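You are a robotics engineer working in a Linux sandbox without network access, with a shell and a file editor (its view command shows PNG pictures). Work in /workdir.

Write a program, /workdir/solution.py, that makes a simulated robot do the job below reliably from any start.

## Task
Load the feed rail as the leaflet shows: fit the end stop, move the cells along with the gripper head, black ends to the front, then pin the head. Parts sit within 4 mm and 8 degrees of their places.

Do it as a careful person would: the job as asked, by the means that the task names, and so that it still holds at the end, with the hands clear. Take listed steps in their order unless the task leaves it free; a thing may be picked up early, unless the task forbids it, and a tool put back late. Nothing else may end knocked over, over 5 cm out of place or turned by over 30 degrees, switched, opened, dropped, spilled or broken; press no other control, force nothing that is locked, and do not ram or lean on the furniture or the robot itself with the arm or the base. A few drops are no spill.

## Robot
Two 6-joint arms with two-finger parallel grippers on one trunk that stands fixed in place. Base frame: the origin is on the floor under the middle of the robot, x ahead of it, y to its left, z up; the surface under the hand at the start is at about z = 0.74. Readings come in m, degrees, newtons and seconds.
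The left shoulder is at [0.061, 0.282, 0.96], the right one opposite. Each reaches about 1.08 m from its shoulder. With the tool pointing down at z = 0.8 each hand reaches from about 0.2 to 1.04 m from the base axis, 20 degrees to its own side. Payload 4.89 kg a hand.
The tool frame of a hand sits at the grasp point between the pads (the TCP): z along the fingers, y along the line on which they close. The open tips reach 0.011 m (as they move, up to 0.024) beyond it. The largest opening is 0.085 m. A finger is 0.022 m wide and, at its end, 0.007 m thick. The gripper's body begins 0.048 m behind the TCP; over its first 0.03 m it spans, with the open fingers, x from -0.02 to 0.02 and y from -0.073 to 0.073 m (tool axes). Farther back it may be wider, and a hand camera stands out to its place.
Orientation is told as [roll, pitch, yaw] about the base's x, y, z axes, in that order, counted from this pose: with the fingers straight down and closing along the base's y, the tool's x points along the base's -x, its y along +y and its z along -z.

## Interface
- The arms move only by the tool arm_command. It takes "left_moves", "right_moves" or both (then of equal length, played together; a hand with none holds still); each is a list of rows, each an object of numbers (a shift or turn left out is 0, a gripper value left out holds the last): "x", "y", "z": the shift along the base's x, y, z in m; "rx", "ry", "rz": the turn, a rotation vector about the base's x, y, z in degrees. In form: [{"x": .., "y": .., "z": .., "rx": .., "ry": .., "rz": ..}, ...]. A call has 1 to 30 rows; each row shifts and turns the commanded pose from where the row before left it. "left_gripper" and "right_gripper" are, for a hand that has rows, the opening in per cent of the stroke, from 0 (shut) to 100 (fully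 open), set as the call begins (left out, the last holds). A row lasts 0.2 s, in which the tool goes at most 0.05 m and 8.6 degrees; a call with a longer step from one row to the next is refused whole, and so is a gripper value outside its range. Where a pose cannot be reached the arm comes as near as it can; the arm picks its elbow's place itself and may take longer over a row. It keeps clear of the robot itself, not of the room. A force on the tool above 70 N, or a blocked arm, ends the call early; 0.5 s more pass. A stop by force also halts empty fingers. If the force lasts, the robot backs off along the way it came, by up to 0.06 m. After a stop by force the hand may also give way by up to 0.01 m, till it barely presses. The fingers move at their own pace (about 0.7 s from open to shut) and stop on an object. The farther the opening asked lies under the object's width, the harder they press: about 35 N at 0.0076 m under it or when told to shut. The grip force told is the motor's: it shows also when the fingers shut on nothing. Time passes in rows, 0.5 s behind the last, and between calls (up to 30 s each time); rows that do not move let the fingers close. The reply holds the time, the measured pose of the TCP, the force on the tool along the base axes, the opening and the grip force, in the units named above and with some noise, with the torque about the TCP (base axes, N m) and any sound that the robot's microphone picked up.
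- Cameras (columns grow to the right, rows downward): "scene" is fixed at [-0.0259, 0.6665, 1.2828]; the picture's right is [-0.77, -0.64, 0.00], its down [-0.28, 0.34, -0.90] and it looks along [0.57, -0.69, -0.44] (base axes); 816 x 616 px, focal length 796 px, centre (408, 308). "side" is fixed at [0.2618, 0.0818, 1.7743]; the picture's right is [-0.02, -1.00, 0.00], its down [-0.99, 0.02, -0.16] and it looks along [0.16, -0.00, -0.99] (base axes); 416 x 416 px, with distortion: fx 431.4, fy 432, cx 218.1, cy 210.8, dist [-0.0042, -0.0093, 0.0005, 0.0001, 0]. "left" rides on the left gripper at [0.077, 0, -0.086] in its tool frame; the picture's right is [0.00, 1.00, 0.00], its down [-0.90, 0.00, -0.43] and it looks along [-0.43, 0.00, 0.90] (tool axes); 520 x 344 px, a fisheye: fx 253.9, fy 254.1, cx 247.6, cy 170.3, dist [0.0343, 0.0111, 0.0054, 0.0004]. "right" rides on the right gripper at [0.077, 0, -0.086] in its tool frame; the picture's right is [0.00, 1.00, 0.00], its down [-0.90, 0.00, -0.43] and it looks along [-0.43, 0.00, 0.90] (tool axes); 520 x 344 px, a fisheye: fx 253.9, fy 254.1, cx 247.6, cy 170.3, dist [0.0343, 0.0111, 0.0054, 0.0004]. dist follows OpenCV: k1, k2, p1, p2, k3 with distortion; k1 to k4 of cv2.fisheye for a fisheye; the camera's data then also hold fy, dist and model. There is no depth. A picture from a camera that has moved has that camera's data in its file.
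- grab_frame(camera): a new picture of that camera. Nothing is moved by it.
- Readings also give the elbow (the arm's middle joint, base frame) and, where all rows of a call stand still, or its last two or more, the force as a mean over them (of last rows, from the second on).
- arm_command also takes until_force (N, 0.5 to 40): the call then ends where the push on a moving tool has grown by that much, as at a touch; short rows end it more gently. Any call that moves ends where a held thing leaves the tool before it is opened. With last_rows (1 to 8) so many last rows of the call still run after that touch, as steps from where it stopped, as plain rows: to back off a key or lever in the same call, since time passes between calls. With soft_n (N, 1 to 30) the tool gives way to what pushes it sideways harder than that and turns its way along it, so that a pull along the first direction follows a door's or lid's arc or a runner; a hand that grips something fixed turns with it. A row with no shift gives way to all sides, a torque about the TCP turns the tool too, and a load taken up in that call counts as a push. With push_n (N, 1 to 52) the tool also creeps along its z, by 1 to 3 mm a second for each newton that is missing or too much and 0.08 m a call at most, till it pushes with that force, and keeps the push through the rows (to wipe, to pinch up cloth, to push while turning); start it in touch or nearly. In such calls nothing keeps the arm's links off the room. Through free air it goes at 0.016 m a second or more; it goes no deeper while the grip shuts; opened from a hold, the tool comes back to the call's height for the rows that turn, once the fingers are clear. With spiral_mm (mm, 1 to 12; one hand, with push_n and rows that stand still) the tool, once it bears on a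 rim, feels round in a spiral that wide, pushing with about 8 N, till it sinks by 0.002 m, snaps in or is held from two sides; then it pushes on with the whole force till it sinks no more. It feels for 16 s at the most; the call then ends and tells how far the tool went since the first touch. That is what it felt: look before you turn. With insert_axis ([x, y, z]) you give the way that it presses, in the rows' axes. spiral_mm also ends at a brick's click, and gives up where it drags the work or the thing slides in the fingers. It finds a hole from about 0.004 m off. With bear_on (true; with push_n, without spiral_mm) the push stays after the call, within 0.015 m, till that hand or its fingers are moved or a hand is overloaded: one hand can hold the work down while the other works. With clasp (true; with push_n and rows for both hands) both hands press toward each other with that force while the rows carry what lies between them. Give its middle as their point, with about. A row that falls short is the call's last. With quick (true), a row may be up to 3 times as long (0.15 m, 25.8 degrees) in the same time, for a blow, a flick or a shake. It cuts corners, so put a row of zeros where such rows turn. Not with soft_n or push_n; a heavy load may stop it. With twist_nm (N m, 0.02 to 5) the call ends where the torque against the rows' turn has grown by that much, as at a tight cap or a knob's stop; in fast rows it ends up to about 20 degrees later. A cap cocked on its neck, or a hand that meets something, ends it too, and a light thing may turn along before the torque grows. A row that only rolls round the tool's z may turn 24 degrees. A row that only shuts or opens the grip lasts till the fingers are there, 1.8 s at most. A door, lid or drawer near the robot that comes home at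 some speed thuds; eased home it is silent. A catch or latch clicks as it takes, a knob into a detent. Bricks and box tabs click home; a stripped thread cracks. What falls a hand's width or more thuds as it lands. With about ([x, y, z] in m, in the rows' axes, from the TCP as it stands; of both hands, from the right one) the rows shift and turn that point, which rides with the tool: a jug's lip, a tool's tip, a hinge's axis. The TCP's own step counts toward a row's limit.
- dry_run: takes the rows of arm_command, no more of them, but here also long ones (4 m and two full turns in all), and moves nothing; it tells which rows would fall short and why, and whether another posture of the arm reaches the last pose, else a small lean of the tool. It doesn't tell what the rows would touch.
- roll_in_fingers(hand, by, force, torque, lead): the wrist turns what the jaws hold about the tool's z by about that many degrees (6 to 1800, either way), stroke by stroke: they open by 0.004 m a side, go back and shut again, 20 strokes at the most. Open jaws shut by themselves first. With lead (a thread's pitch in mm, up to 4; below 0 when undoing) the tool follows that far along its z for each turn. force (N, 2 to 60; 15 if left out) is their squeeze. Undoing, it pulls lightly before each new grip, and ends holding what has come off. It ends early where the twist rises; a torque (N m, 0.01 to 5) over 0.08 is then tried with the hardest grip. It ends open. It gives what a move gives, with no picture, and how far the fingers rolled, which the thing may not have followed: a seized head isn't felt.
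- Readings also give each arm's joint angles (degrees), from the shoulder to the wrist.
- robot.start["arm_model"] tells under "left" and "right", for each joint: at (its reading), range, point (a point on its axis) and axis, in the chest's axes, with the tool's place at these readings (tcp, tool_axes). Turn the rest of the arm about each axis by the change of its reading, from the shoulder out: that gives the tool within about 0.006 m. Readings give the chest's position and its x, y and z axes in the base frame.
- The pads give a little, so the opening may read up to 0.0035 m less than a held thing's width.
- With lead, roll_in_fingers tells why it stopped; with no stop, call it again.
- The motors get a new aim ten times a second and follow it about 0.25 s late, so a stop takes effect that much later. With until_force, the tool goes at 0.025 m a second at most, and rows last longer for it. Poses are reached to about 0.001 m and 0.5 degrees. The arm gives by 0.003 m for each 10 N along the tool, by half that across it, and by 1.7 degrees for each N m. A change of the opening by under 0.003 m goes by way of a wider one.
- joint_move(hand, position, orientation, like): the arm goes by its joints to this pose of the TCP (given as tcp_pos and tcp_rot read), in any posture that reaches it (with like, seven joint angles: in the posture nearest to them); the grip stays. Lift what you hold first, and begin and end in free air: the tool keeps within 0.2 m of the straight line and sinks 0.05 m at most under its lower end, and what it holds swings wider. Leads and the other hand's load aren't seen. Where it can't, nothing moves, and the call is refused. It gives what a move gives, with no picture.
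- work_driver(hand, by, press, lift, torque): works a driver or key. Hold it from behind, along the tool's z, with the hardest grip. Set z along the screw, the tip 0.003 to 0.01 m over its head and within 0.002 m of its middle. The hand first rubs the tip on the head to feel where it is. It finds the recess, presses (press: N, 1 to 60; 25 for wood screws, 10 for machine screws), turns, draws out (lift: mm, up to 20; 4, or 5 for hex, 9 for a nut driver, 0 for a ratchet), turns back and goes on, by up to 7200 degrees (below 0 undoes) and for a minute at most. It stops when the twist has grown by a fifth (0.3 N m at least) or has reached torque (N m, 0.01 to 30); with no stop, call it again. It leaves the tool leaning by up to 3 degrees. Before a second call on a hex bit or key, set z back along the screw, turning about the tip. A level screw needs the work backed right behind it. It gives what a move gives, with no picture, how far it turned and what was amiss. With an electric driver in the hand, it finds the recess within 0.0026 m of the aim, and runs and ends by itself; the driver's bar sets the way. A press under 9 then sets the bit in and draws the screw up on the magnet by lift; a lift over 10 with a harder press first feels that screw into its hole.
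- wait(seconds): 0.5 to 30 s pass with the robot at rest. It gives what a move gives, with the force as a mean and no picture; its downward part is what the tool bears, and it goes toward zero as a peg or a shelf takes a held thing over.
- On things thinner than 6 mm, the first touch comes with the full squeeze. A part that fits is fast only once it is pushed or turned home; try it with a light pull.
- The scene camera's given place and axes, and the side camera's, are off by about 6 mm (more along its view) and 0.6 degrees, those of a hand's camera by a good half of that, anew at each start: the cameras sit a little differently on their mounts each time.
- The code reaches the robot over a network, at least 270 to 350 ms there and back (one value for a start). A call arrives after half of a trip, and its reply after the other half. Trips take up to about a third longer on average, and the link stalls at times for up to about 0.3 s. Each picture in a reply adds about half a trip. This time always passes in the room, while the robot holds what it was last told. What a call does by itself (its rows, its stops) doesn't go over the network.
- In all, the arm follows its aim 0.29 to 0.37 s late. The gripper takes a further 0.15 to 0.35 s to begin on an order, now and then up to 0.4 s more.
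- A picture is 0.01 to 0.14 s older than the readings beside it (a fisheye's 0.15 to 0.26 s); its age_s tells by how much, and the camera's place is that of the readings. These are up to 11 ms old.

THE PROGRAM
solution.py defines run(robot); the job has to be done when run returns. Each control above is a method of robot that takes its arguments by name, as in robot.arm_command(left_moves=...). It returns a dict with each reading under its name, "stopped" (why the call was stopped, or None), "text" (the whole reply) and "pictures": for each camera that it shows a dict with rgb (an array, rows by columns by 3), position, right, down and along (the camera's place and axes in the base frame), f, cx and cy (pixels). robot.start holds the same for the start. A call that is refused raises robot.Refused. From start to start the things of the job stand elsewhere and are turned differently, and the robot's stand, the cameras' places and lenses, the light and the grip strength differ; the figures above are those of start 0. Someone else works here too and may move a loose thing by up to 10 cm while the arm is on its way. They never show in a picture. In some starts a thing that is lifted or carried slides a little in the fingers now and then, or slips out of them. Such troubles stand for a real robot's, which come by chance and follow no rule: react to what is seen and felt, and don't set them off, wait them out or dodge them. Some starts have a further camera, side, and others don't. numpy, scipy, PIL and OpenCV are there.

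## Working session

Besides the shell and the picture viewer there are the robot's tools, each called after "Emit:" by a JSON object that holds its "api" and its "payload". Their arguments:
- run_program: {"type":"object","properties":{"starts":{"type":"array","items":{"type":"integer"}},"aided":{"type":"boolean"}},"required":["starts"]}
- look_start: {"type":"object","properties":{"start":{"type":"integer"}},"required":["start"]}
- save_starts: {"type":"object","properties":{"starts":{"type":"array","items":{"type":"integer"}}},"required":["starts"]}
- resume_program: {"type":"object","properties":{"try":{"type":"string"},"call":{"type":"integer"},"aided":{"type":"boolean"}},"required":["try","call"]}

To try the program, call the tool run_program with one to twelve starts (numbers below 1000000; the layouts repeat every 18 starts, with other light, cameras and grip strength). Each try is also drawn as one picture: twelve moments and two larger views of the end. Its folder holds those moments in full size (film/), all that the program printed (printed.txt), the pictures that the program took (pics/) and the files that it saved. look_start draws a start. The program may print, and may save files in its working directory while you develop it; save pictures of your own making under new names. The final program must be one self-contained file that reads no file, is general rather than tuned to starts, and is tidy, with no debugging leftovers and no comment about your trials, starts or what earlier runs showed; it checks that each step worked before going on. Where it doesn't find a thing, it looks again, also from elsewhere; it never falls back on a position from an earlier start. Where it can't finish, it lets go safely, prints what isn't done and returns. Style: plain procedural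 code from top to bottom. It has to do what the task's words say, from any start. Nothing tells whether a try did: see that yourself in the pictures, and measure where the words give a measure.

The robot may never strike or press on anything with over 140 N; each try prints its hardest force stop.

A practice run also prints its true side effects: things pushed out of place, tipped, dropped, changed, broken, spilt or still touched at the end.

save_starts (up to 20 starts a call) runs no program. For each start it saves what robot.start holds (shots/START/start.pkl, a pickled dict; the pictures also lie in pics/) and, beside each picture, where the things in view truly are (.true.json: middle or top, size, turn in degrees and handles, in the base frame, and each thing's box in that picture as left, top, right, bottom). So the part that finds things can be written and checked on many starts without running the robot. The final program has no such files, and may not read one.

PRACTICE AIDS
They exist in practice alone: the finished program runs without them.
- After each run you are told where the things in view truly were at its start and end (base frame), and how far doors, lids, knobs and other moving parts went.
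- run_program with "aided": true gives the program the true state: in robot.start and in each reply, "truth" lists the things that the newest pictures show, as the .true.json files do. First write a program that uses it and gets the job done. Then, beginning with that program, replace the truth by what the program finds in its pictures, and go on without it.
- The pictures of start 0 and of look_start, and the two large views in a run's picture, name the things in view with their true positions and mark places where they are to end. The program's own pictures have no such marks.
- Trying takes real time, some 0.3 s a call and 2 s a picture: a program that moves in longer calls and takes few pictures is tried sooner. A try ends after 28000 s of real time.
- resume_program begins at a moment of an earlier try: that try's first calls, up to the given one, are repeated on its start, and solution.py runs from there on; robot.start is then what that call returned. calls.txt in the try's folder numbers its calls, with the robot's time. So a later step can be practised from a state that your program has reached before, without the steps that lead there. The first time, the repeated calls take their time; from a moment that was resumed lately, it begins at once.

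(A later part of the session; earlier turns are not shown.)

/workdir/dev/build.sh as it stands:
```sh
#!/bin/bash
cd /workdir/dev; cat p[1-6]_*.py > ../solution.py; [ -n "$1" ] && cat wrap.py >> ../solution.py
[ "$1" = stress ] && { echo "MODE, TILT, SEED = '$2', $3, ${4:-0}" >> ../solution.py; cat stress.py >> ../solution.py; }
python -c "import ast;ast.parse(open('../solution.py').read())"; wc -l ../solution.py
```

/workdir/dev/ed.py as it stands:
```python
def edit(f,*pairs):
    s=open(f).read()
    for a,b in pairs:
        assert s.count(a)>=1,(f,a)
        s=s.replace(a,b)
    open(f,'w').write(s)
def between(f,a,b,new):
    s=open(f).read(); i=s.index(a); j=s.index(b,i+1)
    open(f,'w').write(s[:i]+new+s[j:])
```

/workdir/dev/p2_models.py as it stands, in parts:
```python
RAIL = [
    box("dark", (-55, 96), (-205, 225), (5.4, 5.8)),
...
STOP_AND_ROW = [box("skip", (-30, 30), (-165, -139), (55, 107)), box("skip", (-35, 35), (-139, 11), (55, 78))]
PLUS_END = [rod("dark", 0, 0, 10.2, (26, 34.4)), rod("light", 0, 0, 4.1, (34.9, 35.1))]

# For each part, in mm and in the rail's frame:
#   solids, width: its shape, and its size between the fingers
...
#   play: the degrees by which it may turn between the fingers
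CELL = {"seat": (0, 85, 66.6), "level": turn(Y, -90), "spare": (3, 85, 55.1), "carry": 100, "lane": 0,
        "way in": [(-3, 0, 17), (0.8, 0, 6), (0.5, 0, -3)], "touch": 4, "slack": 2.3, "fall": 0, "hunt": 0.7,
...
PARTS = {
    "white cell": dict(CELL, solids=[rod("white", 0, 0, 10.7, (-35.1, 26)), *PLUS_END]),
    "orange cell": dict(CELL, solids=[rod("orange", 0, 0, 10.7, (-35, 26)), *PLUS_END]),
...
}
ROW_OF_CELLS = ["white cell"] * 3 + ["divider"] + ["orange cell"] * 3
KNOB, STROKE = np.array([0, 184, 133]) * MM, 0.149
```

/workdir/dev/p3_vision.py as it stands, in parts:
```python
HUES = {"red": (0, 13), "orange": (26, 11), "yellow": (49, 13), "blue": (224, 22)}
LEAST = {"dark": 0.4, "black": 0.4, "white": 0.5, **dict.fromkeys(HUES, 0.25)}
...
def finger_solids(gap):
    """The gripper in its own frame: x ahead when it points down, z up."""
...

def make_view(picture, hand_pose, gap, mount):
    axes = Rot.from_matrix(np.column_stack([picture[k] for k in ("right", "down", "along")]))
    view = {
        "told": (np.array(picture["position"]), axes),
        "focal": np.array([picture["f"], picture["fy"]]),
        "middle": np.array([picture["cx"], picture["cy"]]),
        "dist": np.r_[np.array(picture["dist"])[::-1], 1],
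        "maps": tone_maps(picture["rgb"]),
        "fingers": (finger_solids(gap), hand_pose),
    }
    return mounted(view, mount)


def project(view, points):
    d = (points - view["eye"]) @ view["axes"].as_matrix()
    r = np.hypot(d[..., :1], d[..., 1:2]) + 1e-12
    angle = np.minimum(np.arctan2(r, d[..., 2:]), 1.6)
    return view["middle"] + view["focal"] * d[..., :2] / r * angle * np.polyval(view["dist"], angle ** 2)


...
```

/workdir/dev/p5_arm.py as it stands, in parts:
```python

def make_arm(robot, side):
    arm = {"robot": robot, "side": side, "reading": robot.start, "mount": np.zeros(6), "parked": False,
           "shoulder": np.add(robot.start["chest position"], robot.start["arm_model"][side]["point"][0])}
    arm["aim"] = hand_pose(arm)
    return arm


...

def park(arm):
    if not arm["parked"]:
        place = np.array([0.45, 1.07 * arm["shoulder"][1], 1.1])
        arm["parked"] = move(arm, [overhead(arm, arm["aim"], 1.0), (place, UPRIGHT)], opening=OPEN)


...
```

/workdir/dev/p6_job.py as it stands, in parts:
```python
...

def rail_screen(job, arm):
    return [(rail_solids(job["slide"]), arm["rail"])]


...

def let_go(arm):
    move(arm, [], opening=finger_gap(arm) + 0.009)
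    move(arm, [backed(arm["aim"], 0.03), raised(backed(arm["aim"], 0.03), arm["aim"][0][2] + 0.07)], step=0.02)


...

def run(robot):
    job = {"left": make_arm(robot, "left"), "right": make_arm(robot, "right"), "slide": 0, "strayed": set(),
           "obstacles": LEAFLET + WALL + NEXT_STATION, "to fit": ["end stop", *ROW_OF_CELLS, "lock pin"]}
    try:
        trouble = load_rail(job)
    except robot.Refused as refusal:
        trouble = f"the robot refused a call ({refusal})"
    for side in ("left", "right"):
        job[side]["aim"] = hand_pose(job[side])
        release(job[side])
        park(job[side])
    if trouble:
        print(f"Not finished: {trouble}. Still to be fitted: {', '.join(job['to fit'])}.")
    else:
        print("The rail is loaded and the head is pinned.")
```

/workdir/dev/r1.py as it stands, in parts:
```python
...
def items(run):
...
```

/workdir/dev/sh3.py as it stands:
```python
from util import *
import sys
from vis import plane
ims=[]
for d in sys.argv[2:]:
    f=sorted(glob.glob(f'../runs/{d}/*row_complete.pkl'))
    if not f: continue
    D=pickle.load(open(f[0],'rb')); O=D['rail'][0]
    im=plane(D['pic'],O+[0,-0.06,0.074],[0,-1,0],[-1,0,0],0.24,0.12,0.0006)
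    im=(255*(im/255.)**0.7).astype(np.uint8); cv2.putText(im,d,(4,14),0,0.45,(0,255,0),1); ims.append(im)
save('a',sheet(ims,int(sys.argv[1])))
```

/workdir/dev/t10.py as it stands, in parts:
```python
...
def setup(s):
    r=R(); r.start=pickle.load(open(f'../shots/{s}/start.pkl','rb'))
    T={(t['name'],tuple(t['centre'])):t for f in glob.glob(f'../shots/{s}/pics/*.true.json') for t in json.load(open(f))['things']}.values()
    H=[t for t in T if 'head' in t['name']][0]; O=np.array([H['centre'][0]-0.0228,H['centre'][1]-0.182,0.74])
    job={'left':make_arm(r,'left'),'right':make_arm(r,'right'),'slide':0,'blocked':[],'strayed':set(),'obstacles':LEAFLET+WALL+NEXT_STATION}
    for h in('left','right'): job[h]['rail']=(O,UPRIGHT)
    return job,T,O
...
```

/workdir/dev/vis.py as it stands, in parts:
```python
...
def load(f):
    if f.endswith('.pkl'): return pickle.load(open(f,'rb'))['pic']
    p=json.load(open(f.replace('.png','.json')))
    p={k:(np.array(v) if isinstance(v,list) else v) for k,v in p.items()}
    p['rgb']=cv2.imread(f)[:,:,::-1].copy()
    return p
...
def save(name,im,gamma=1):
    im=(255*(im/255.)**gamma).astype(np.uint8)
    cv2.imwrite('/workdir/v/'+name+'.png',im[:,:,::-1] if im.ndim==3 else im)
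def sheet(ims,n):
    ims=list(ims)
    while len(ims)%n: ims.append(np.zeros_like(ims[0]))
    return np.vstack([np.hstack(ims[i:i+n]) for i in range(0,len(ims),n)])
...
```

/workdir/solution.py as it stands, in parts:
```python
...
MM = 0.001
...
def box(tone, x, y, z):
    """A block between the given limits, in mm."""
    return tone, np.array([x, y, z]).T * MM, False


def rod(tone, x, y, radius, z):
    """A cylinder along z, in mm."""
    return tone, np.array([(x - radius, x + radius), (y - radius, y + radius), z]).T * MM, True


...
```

Emit:
{"api": "run_program", "payload": {"starts": [9,5,16,7,12], "aided": true}}

```text
start 9: the program ran to its end; ended at 778 s after 319 calls; force stops 0; side effects: none; picture: runs/019_start9/film.png
truly, at the start (base frame, m): trial cell middle [0.362, 0.159, 0.756], turned -85.0 degrees; trial cell middle [0.372, 0.033, 0.756], turned -85.0 degrees; trial cell middle [0.379, -0.051, 0.756], turned -85.0 degrees; round lot divider middle [0.365, 0.117, 0.756], turned -85.0 degrees; trial cell middle [0.358, 0.201, 0.756], turned -85.0 degrees; trial cell middle [0.368, 0.075, 0.756], turned -85.0 degrees; trial cell middle [0.375, -0.009, 0.756], turned -85.0 degrees; end stop middle [0.387, -0.136, 0.766], turned 157.0 degrees; lock pin middle [0.445, -0.235, 0.773], turned -58.0 degrees; sliding gripper head middle [0.555, 0.182, 0.828], slid to 0.0 (shut 0.0, open 0.149); pin block middle [0.445, -0.235, 0.759], turned -58.0 degrees; leaflet middle [0.804, -0.082, 0.873], turned -95.0 degrees; grooved cell tray middle [0.368, 0.075, 0.744], turned -85.0 degrees
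truly, at the end (base frame, m): trial cell middle [0.533, -0.129, 0.807], turned 91.0 degrees; trial cell middle [0.532, -0.107, 0.807], turned 90.0 degrees; trial cell middle [0.533, -0.086, 0.807], turned 90.0 degrees; round lot divider middle [0.532, -0.064, 0.807], turned -90.0 degrees; trial cell middle [0.533, -0.043, 0.807], turned 90.0 degrees; trial cell middle [0.533, 0.0, 0.807], turned 90.0 degrees; trial cell middle [0.533, -0.021, 0.807], turned 90.0 degrees; end stop middle [0.533, -0.153, 0.822], turned 90.0 degrees; lock pin middle [0.609, 0.035, 0.827], turned -56.0 degrees; pin block middle [0.445, -0.235, 0.759], turned -58.0 degrees
truly, parts that move: sliding gripper head slides from 0 (shut) to 149 (open) mm: 0 at the start, 0 to 149.2 on the way, 149.2 at the end
The rail is loaded and the head is pinned.

start 5: the program ran to its end; ended at 824 s after 340 calls; force stops 0; side effects: none; picture: runs/019_start5/film.png
truly, at the start (base frame, m): trial cell middle [0.373, 0.145, 0.756], turned -85.0 degrees; trial cell middle [0.384, 0.019, 0.756], turned -85.0 degrees; trial cell middle [0.391, -0.065, 0.756], turned -85.0 degrees; round lot divider middle [0.376, 0.103, 0.756], turned -85.0 degrees; trial cell middle [0.369, 0.186, 0.756], turned -85.0 degrees; trial cell middle [0.38, 0.061, 0.756], turned -85.0 degrees; trial cell middle [0.387, -0.023, 0.756], turned -85.0 degrees; end stop middle [0.401, -0.134, 0.766], turned -96.0 degrees; lock pin middle [0.321, -0.205, 0.766], turned 164.0 degrees; sliding gripper head middle [0.555, 0.132, 0.828], slid to 0.0 (shut 0.0, open 0.149); pin block middle [0.399, -0.258, 0.759], turned -90.0 degrees; grooved cell tray middle [0.38, 0.061, 0.744], turned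 -85.0 degrees; leaflet middle [0.749, -0.14, 0.873], turned -92.0 degrees
truly, at the end (base frame, m): trial cell middle [0.533, -0.158, 0.807], turned -90.0 degrees; trial cell middle [0.533, -0.179, 0.807], turned 90.0 degrees; trial cell middle [0.533, -0.137, 0.807], turned 90.0 degrees; round lot divider middle [0.533, -0.115, 0.807], turned -90.0 degrees; trial cell middle [0.532, -0.05, 0.807], turned 90.0 degrees; trial cell middle [0.533, -0.072, 0.807], turned -90.0 degrees; trial cell middle [0.533, -0.094, 0.807], turned -90.0 degrees; end stop middle [0.532, -0.203, 0.822], turned -90.0 degrees; lock pin middle [0.61, -0.015, 0.827], turned 160.0 degrees; pin block middle [0.399, -0.258, 0.759], turned -90.0 degrees
truly, parts that move: sliding gripper head slides from 0 (shut) to 149 (open) mm: 0 at the start, 0 to 149.2 on the way, 149.2 at the end
The rail is loaded and the head is pinned.

start 16: the program ran to its end; ended at 810 s after 340 calls; force stops 0; side effects: none; picture: runs/019_start16/film.png
truly, at the start (base frame, m): trial cell middle [0.64, 0.159, 0.756], turned -105.0 degrees; trial cell middle [0.607, 0.037, 0.756], turned -105.0 degrees; trial cell middle [0.585, -0.044, 0.756], turned -105.0 degrees; round lot divider middle [0.629, 0.118, 0.756], turned -105.0 degrees; trial cell middle [0.651, 0.199, 0.756], turned -105.0 degrees; trial cell middle [0.618, 0.078, 0.756], turned -105.0 degrees; trial cell middle [0.596, -0.003, 0.756], turned -105.0 degrees; end stop middle [0.628, -0.168, 0.766], turned -80.0 degrees; lock pin middle [0.749, -0.285, 0.773], turned -60.0 degrees; sliding gripper head middle [0.805, 0.182, 0.828], slid to 0.0 (shut 0.0, open 0.149); pin block middle [0.749, -0.285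, 0.759], turned -60.0 degrees; grooved cell tray middle [0.618, 0.078, 0.744], turned -105.0 degrees
truly, at the end (base frame, m): trial cell middle [0.782, -0.108, 0.807], turned -90.0 degrees; trial cell middle [0.783, -0.087, 0.807], turned -90.0 degrees; trial cell middle [0.783, -0.13, 0.807], turned -90.0 degrees; round lot divider middle [0.783, -0.065, 0.807], turned -90.0 degrees; trial cell middle [0.783, -0.044, 0.807], turned 90.0 degrees; trial cell middle [0.782, -0.021, 0.807], turned -90.0 degrees; trial cell middle [0.783, 0.0, 0.807], turned -90.0 degrees; end stop middle [0.782, -0.153, 0.822], turned -90.0 degrees; lock pin middle [0.86, 0.035, 0.827], turned -57.0 degrees
truly, parts that move: sliding gripper head slides from 0 (shut) to 149 (open) mm: 0 at the start, 0 to 149.2 on the way, 149.2 at the end
The rail is loaded and the head is pinned.

start 7: the program ran to its end; ended at 906 s after 359 calls; force stops 0; side effects: none; picture: runs/019_start7/film.png
truly, at the start (base frame, m): trial cell middle [0.452, 0.2, 0.756], turned -96.0 degrees; trial cell middle [0.438, 0.075, 0.756], turned -96.0 degrees; trial cell middle [0.429, -0.009, 0.756], turned -96.0 degrees; round lot divider middle [0.447, 0.158, 0.756], turned -96.0 degrees; trial cell middle [0.457, 0.242, 0.756], turned -96.0 degrees; trial cell middle [0.443, 0.117, 0.756], turned -96.0 degrees; trial cell middle [0.433, 0.033, 0.756], turned -96.0 degrees; end stop middle [0.434, -0.1, 0.766], turned -50.0 degrees; lock pin middle [0.494, -0.133, 0.766], turned 29.0 degrees; sliding gripper head middle [0.605, 0.182, 0.828], slid to 0.0 (shut 0.0, open 0.149); pin block middle [0.449, -0.208, 0.759], turned -90.0 degrees; leaflet middle [0.825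, 0.1, 0.873], turned -84.0 degrees; grooved cell tray middle [0.443, 0.117, 0.744], turned -96.0 degrees
truly, at the end (base frame, m): trial cell middle [0.583, -0.129, 0.807], turned 90.0 degrees; trial cell middle [0.583, -0.087, 0.807], turned -90.0 degrees; trial cell middle [0.583, -0.108, 0.807], turned -90.0 degrees; round lot divider middle [0.582, -0.065, 0.807], turned 90.0 degrees; trial cell middle [0.583, -0.044, 0.807], turned -90.0 degrees; trial cell middle [0.583, 0.0, 0.807], turned 90.0 degrees; trial cell middle [0.583, -0.023, 0.807], turned 90.0 degrees; end stop middle [0.582, -0.153, 0.822], turned -90.0 degrees; lock pin middle [0.659, 0.035, 0.827], turned 24.0 degrees; pin block middle [0.449, -0.208, 0.759], turned -90.0 degrees
truly, parts that move: sliding gripper head slides from 0 (shut) to 149 (open) mm: 0 at the start, 0 to 149.2 on the way, 149.2 at the end
The rail is loaded and the head is pinned.

start 12: the program ran to its end; ended at 699 s after 278 calls; force stops 0; side effects: none; picture: runs/019_start12/film.png
truly, at the start (base frame, m): trial cell middle [0.337, 0.064, 0.756], turned -75.0 degrees; trial cell middle [0.37, -0.058, 0.756], turned -75.0 degrees; trial cell middle [0.392, -0.139, 0.756], turned -75.0 degrees; round lot divider middle [0.348, 0.023, 0.756], turned -75.0 degrees; trial cell middle [0.326, 0.104, 0.756], turned -75.0 degrees; trial cell middle [0.359, -0.018, 0.756], turned -75.0 degrees; trial cell middle [0.381, -0.099, 0.756], turned -75.0 degrees; end stop middle [0.396, -0.232, 0.766], turned -179.0 degrees; lock pin middle [0.306, -0.229, 0.773], turned -125.0 degrees; sliding gripper head middle [0.555, 0.082, 0.828], slid to 0.0 (shut 0.0, open 0.149); leaflet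 middle [0.777, -0.048, 0.873], turned -87.0 degrees
truly, at the end (base frame, m): trial cell middle [0.533, -0.23, 0.807], turned -90.0 degrees; trial cell middle [0.532, -0.187, 0.807], turned -90.0 degrees; trial cell middle [0.532, -0.208, 0.807], turned -90.0 degrees; round lot divider middle [0.533, -0.166, 0.807], turned 90.0 degrees; trial cell middle [0.533, -0.144, 0.807], turned -90.0 degrees; trial cell middle [0.533, -0.122, 0.807], turned -90.0 degrees; trial cell middle [0.533, -0.1, 0.807], turned -90.0 degrees; end stop middle [0.532, -0.253, 0.822], turned 90.0 degrees; lock pin middle [0.61, -0.066, 0.827], turned -127.0 degrees; pin block middle [0.307, -0.229, 0.759], turned -125.0 degrees
truly, parts that move: sliding gripper head slides from 0 (shut) to 149 (open) mm: 0 at the start, 0 to 149.2 on the way, 149.2 at the end
!! 339.8 None ['heard: thud']
The rail is loaded and the head is pinned.
```

```bash
cd /workdir/dev; export OMP_NUM_THREADS=1; python sh3.py 3 018_start2 018_start11 018_start13 018_start14 018_start3 019_start9 019_start5 019_start16 019_start7 019_start12; ./build.sh
```

```text
1053 ../solution.py
```

View /workdir/v/a.png

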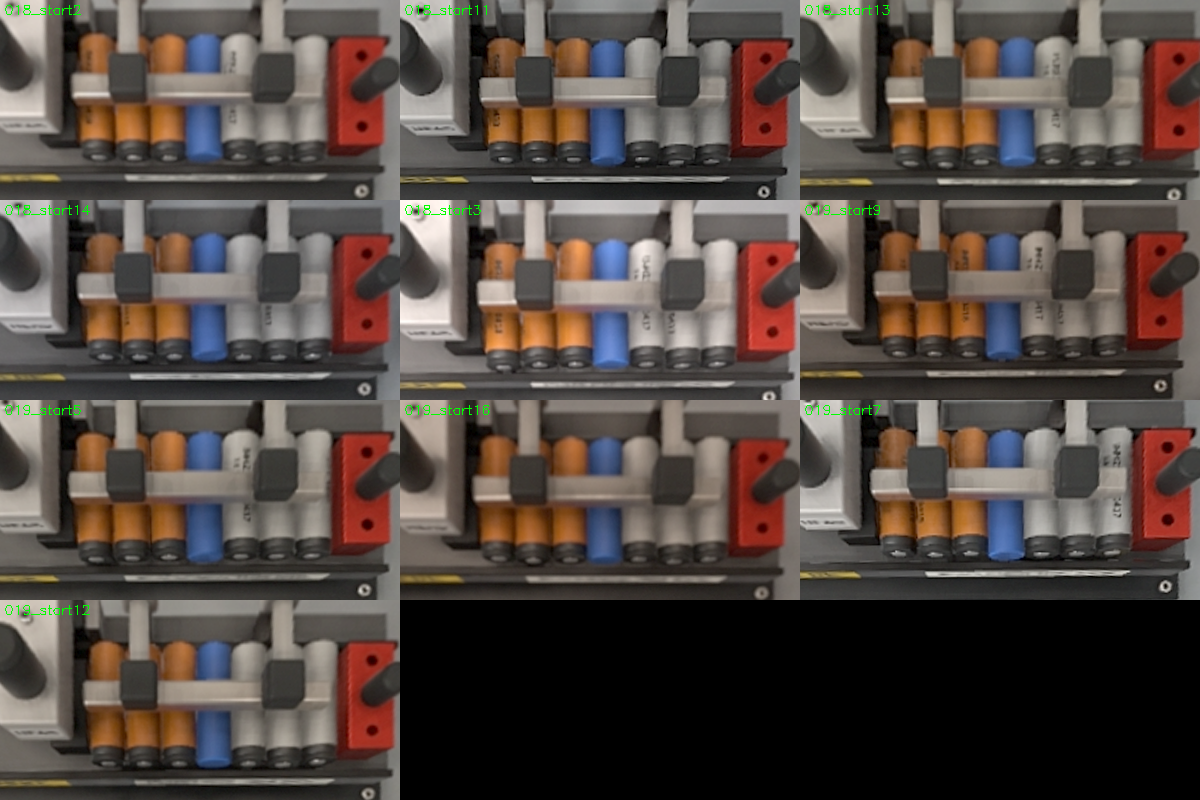

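```bash
cd /workdir/dev; export OMP_NUM_THREADS=1; cat > q3.py <<'E'
from util import *
import json
ims=[]
for s in range(18):
    f=glob.glob(f'../shots/{s}/pics/*scene.true.json')[0]
    T=json.load(open(f))['things']; L=[t for t in T if t['name']=='leaflet']
    im=cv2.imread(f.replace('.true.json','.png'))[...,::-1]
    if not L: print(s,'no leaflet in scene'); b=[0,100,330,400]
    else: b=[v for k,v in L[0].items() if 'box' in k][0]
    l,t,r,bt=[int(max(x,0)) for x in b]
    c=cv2.resize(np.ascontiguousarray(im[t:bt,l:r]),(300,270)); cv2.putText(c,str(s),(4,14),0,0.5,(0,255,0),2); ims.append(c)
save('a',sheet(ims,6))
E
python q3.py
```

```text
16 no leaflet in scene
```

View /workdir/v/a.png

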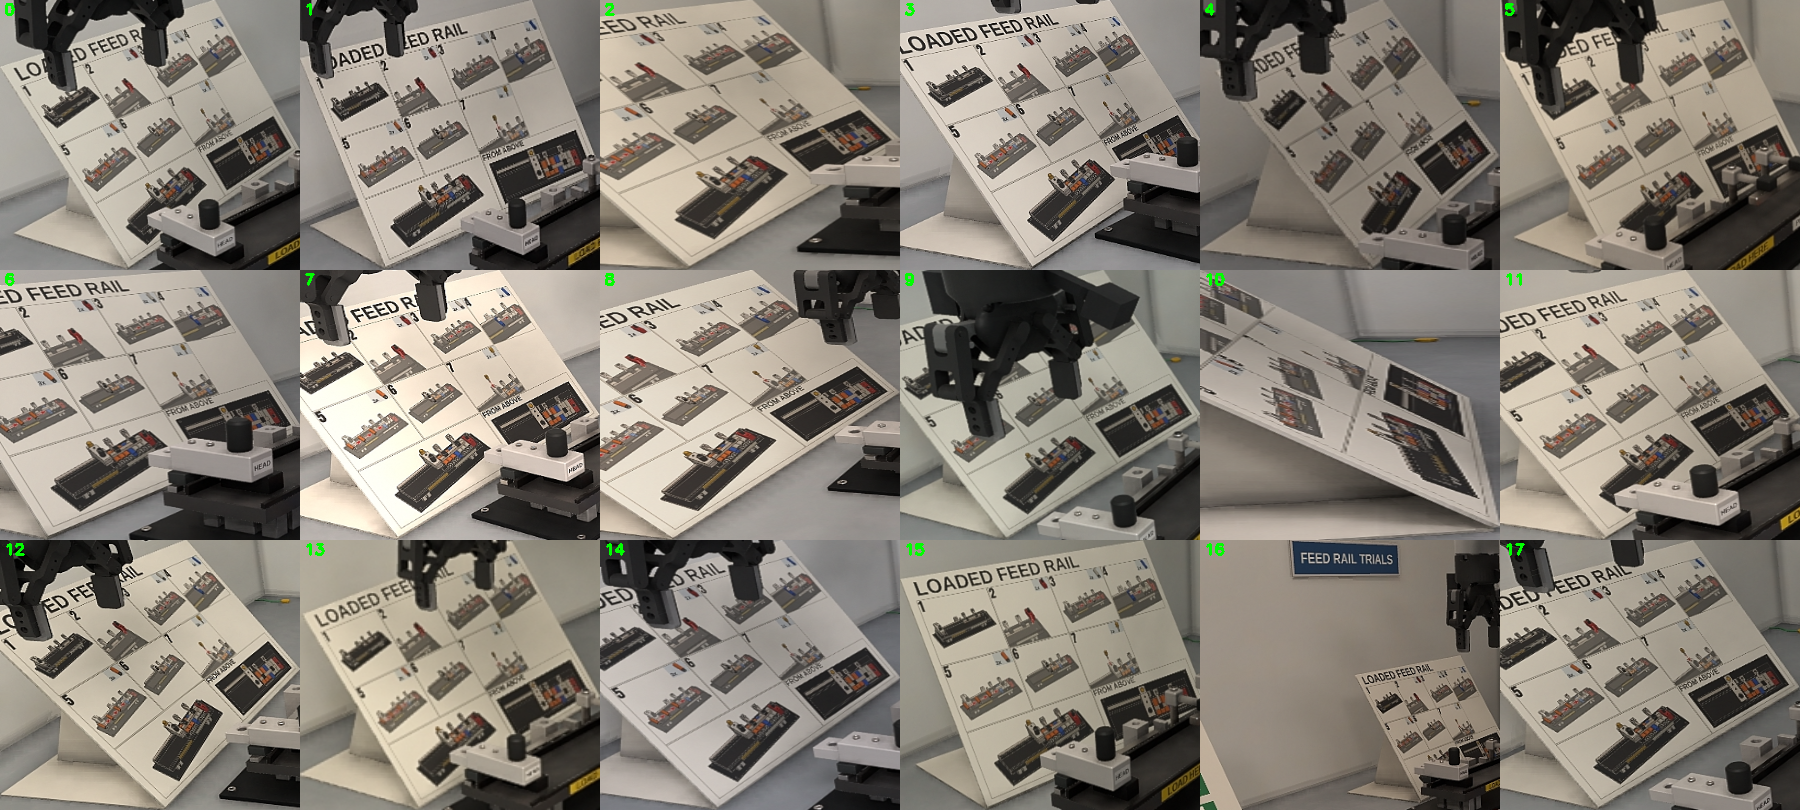

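```bash
cd /workdir/dev; export OMP_NUM_THREADS=1; python - <<'E'
from ed import *
between('p2_models.py','RAIL = [','PLUS_END =','''# The rail's frame: x across the rail and away from the robot, y along it toward the head, z up from the table.
# Solids of the tone "skip" hide things and stand in the hand's way, but their edges are not matched.
RAIL = [
    box("dark", (-55, 96), (-205, 225), (5.4, 5.8)),  # foot plate
    box("dark", (-41.4, 66.3), (-180, 210), (41.7, 55.1)),  # bed
    box("dark", (-41.6, -36.6), (-179.5, 210), (55.1, 61)),  # front fence
    box("dark", (36.6, 41.6), (-179, 210), (55.1, 67.7)),  # back fence
    box("light", (66.5, 90.5), (22.3, 47.7), (8, 75)),  # post for the pin
    rod("dark", 78, 35, 5.3, (74.9, 75.1)),  # its hole
    box("light", (52, 62), (15, 163), (62.2, 62.4)),  # guide of the head
    box("light", (46, 66), (4.3, 12.2), (73.5, 73.7)),  # its end block
    *[rod("light", x, y, 4.6, (9.7, 9.9)) for x in (-45, 86) for y in (-193, 213)],  # screws
    box("skip", (-7, 7), (-128, 10), (80, 90)),  # bar over the row, and its two brackets
    *[box("skip", (-11, 11), (y - 11, y + 11), (88, 105)) for y in (-21, -97)],
    *[box("skip", (11, 44), (y - 6, y + 6), (92, 103)) for y in (-21, -97)],
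    *[box("skip", (44, 65), (y - 11, y + 11), (55, 114)) for y in (-21, -97)],
]
HEAD = [
    box("light", (-21.7, 63), (168.3, 199.7), (78, 104.3)),  # body
    box("light", (63, 90.6), (171, 197.5), (80, 92)),  # lug for the pin
    rod("dark", 0, 184, 10.7, (106, 135.2)),  # knob
    rod("dark", 78, 184, 4.7, (91.9, 92.1)),  # hole in the lug
    *[rod("dark", x, 184, 1.7, (108, 108.2)) for x in (32, 52)],  # screws
    box("dark", (-27, 27), (160, 182.5), (58, 78)),  # pusher
    box("skip", (45, 69), (166, 202), (58, 78)),  # carriage
]
KNOB, STROKE = np.array([0, 184, 133]) * MM, 0.149

# Spaces around the rail that the hands keep out of.
LEAFLET = [box("skip", (120, 400), (-300, 300), (0, 70)), box("skip", (160, 400), (-300, 300), (0, 270))]
WALL = [box("skip", (-600, 400), (-900, -540), (0, 300))]
NEXT_STATION = [box("skip", (-300, 62), (416, 900), (0, 6)), box("skip", (-20, 300), (448, 900), (0, 90))]
STOP_AND_ROW = [box("skip", (-30, 30), (-165, -139), (55, 107)), box("skip", (-35, 35), (-139, 11), (55, 78))]

''')
edit('p2_models.py',('''PLUS_END = [rod("dark", 0, 0, 10.2, (26, 34.4)), rod("light", 0, 0, 4.1, (34.9, 35.1))]

''',''),
('CELL = {"seat"','BLACK_END = [rod("dark", 0, 0, 10.2, (26, 34.4)), rod("light", 0, 0, 4.1, (34.9, 35.1))]\nCELL = {"seat"'),
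('*PLUS_END','*BLACK_END'),
('["orange cell"] * 3\nKNOB, STROKE = np.array([0, 184, 133]) * MM, 0.149\n','["orange cell"] * 3\n'))
edit('p3_vision.py',('HUES = {','# The hue of each colour (middle and width, in degrees), and the least likeness at which a tone counts as seen.\nHUES = {'))
edit('p6_job.py',('''def run(robot):
    job = {"left": make_arm(robot, "left"), "right": make_arm(robot, "right"), "slide": 0, "strayed": set(),
           "obstacles": LEAFLET + WALL + NEXT_STATION, "to fit": ["end stop", *ROW_OF_CELLS, "lock pin"]}
''','''def run(robot):
    job = {
        "left": make_arm(robot, "left"),
        "right": make_arm(robot, "right"),
        "slide": 0,  # how far the head is from its rear end
        "strayed": set(),  # the kinds of part that may now lie anywhere
        "blocked": [],  # the grips that missed the part now being fitted
        "obstacles": LEAFLET + WALL + NEXT_STATION,
        "to fit": ["end stop", *ROW_OF_CELLS, "lock pin"],
    }
'''),
('''def rail_screen(job, arm):
''','''def rail_screen(job, arm):
    """The rail with its head, as something that hides parts from the camera."""
'''),
('''def let_go(arm):
''','''def let_go(arm):
    """Open the fingers a little and draw the hand back and up."""
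'''))
edit('p5_arm.py',('''def make_arm(robot, side):
''','''def make_arm(robot, side):
    """What is kept of an arm: its last reading, its commanded pose ("aim") and how its camera sits ("mount")."""
'''),('''def park(arm):
''','''def park(arm):
    """Take the open hand up and to its own side, clear of the work and of the other arm."""
'''))
edit('p3_vision.py',('''def make_view(picture, hand_pose, gap, mount):
''','''def make_view(picture, hand, gap, mount):
    """A hand camera's picture as tone maps, with the camera's data and the fingers that stand in it."""
'''),('(finger_solids(gap), hand_pose)','(finger_solids(gap), hand)'),
('''def project(view, points):
''','''def project(view, points):
    """The pixels at which the fisheye shows these points."""
'''))
E
./build.sh; cd ..; awk 'length>120' solution.py; python -m pyflakes solution.py 2>&1 | head; python -m pycodestyle --max-line-length=120 solution.py 2>&1 | head; sed -n 1,16p solution.py; sed -n 56,142p solution.py; grep -n "open(\|pickle\|truth\|print(" solution.py; cd dev; python t10.py | grep -c None
```

```text
1071 ../solution.py
python3.13: No module named pyflakes
python3.13: No module named pycodestyle
"""Load the feed rail: end stop, 3 white cells, divider, 3 orange cells, lock pin.

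Everything is found with the two hand cameras, by fitting simple solid models
to the edges in their pictures. A pose is a pair (position, Rotation).
"""
import cv2
import numpy as np
from scipy import fft
from scipy.optimize import least_squares
from scipy.spatial.transform import Rotation as Rot

MM = 0.001
X, Y, Z = np.eye(3)
UPRIGHT = Rot.identity()
TABLE = 0.74
OPEN = 0.085


def rod(tone, x, y, radius, z):
    """A cylinder along z, in mm."""
    return tone, np.array([(x - radius, x + radius), (y - radius, y + radius), z]).T * MM, True


# The rail's frame: x across the rail and away from the robot, y along it toward the head, z up from the table.
# Solids of the tone "skip" hide things and stand in the hand's way, but their edges are not matched.
RAIL = [
    box("dark", (-55, 96), (-205, 225), (5.4, 5.8)),  # foot plate
    box("dark", (-41.4, 66.3), (-180, 210), (41.7, 55.1)),  # bed
    box("dark", (-41.6, -36.6), (-179.5, 210), (55.1, 61)),  # front fence
    box("dark", (36.6, 41.6), (-179, 210), (55.1, 67.7)),  # back fence
    box("light", (66.5, 90.5), (22.3, 47.7), (8, 75)),  # post for the pin
    rod("dark", 78, 35, 5.3, (74.9, 75.1)),  # its hole
    box("light", (52, 62), (15, 163), (62.2, 62.4)),  # guide of the head
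    box("light", (46, 66), (4.3, 12.2), (73.5, 73.7)),  # its end block
    *[rod("light", x, y, 4.6, (9.7, 9.9)) for x in (-45, 86) for y in (-193, 213)],  # screws
    box("skip", (-7, 7), (-128, 10), (80, 90)),  # bar over the row, and its two brackets
    *[box("skip", (-11, 11), (y - 11, y + 11), (88, 105)) for y in (-21, -97)],
    *[box("skip", (11, 44), (y - 6, y + 6), (92, 103)) for y in (-21, -97)],
    *[box("skip", (44, 65), (y - 11, y + 11), (55, 114)) for y in (-21, -97)],
]
HEAD = [
    box("light", (-21.7, 63), (168.3, 199.7), (78, 104.3)),  # body
    box("light", (63, 90.6), (171, 197.5), (80, 92)),  # lug for the pin
    rod("dark", 0, 184, 10.7, (106, 135.2)),  # knob
    rod("dark", 78, 184, 4.7, (91.9, 92.1)),  # hole in the lug
    *[rod("dark", x, 184, 1.7, (108, 108.2)) for x in (32, 52)],  # screws
    box("dark", (-27, 27), (160, 182.5), (58, 78)),  # pusher
    box("skip", (45, 69), (166, 202), (58, 78)),  # carriage
]
KNOB, STROKE = np.array([0, 184, 133]) * MM, 0.149

# Spaces around the rail that the hands keep out of.
LEAFLET = [box("skip", (120, 400), (-300, 300), (0, 70)), box("skip", (160, 400), (-300, 300), (0, 270))]
WALL = [box("skip", (-600, 400), (-900, -540), (0, 300))]
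NEXT_STATION = [box("skip", (-300, 62), (416, 900), (0, 6)), box("skip", (-20, 300), (448, 900), (0, 90))]
STOP_AND_ROW = [box("skip", (-30, 30), (-165, -139), (55, 107)), box("skip", (-35, 35), (-139, 11), (55, 78))]

# For each part, in mm and in the rail's frame:
#   solids, width: its shape, and its size between the fingers
#   seat, level: where it belongs, and how it is turned there
#   spare: where it is laid down for a better grip
#   carry, lane: the height at which it is carried, and how far beside its seat it crosses the rail
#   way in, touch: the path into its seat, and the force (N) that ends it
#   slack, fall: how far above the seat it may be let go, and how much of that it drops by itself
#   hunt: how far apart further tries lie
#   tips: the level of the finger tips on it, with the hand at 0, 45 and 90 degrees to it
#   play: the degrees by which it may turn between the fingers
BLACK_END = [rod("dark", 0, 0, 10.2, (26, 34.4)), rod("light", 0, 0, 4.1, (34.9, 35.1))]
CELL = {"seat": (0, 85, 66.6), "level": turn(Y, -90), "spare": (3, 85, 55.1), "carry": 100, "lane": 0,
        "way in": [(-3, 0, 17), (0.8, 0, 6), (0.5, 0, -3)], "touch": 4, "slack": 2.3, "fall": 0, "hunt": 0.7,
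        "width": 21.2, "tips": (-7.5, 0, 0), "play": (3, 4, 0.7)}
PARTS = {
    "white cell": dict(CELL, solids=[rod("white", 0, 0, 10.7, (-35.1, 26)), *BLACK_END]),
    "orange cell": dict(CELL, solids=[rod("orange", 0, 0, 10.7, (-35, 26)), *BLACK_END]),
    "divider": dict(CELL, solids=[rod("blue", 0, 0, 10.6, (-34.5, 34.5))]),
    "end stop": {
        "solids": [box("red", (-29.6, 29.6), (-12.7, 12.7), (-25.5, 2.3)), rod("black", 0, 0, 7.7, (2.3, 25)),
                   *[rod("hole", x, 0, 3.1, (2.3, 2.5)) for x in (-20, 20)]],
        "seat": (0, -152.3, 82), "level": UPRIGHT, "spare": (3, 105, 55.1), "carry": 106, "lane": 0,
        "way in": [(0, 0, 18), (0, 0, -4)], "touch": 5, "slack": 4, "fall": 0, "hunt": 0.45,
        "width": 16, "tips": (5.3, 11.5, 15), "play": (0.7, 4, 3)},
    "lock pin": {
        "solids": [rod("yellow", 0, 0, 9, (7, 24.8)), rod("steel", 0, 0, 4, (-23.5, 7)),
                   rod("yellow", 0, 0, 8, (24.8, 25.8))],
        "seat": (77.8, 35.3, 87), "level": UPRIGHT, "spare": (3, 105, 55.1), "carry": 128, "lane": 60,
        "way in": [(0, 0, 40), (0, 0, -5)], "touch": 8, "slack": 10, "fall": 7, "hunt": 0.9,
        "width": 18, "tips": (9.4, 12.5, 16.5), "play": (0.7, 1, 0.7)},
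}
ROW_OF_CELLS = ["white cell"] * 3 + ["divider"] + ["orange cell"] * 3


# The hue of each colour (middle and width, in degrees), and the least likeness at which a tone counts as seen.
HUES = {"red": (0, 13), "orange": (26, 11), "yellow": (49, 13), "blue": (224, 22)}
LEAST = {"dark": 0.4, "black": 0.4, "white": 0.5, **dict.fromkeys(HUES, 0.25)}


def tip_reach(gap):
    """How far the finger tips stand out beyond the TCP at this opening."""
    return 0.024 - 0.013 * (max(gap, 0) / 0.085) ** 2.3


def finger_solids(gap):
    """The gripper in its own frame: x ahead when it points down, z up."""
1069:        print(f"Not finished: {trouble}. Still to be fitted: {', '.join(job['to fit'])}.")
1071:        print("The rail is loaded and the head is pinned.")
0
```

```bash
cd /workdir; cp solution.py dev/old/final1.py; md5sum solution.py
```

```text
f7a7c55a040954d5c92d53deb354e133  solution.py
```

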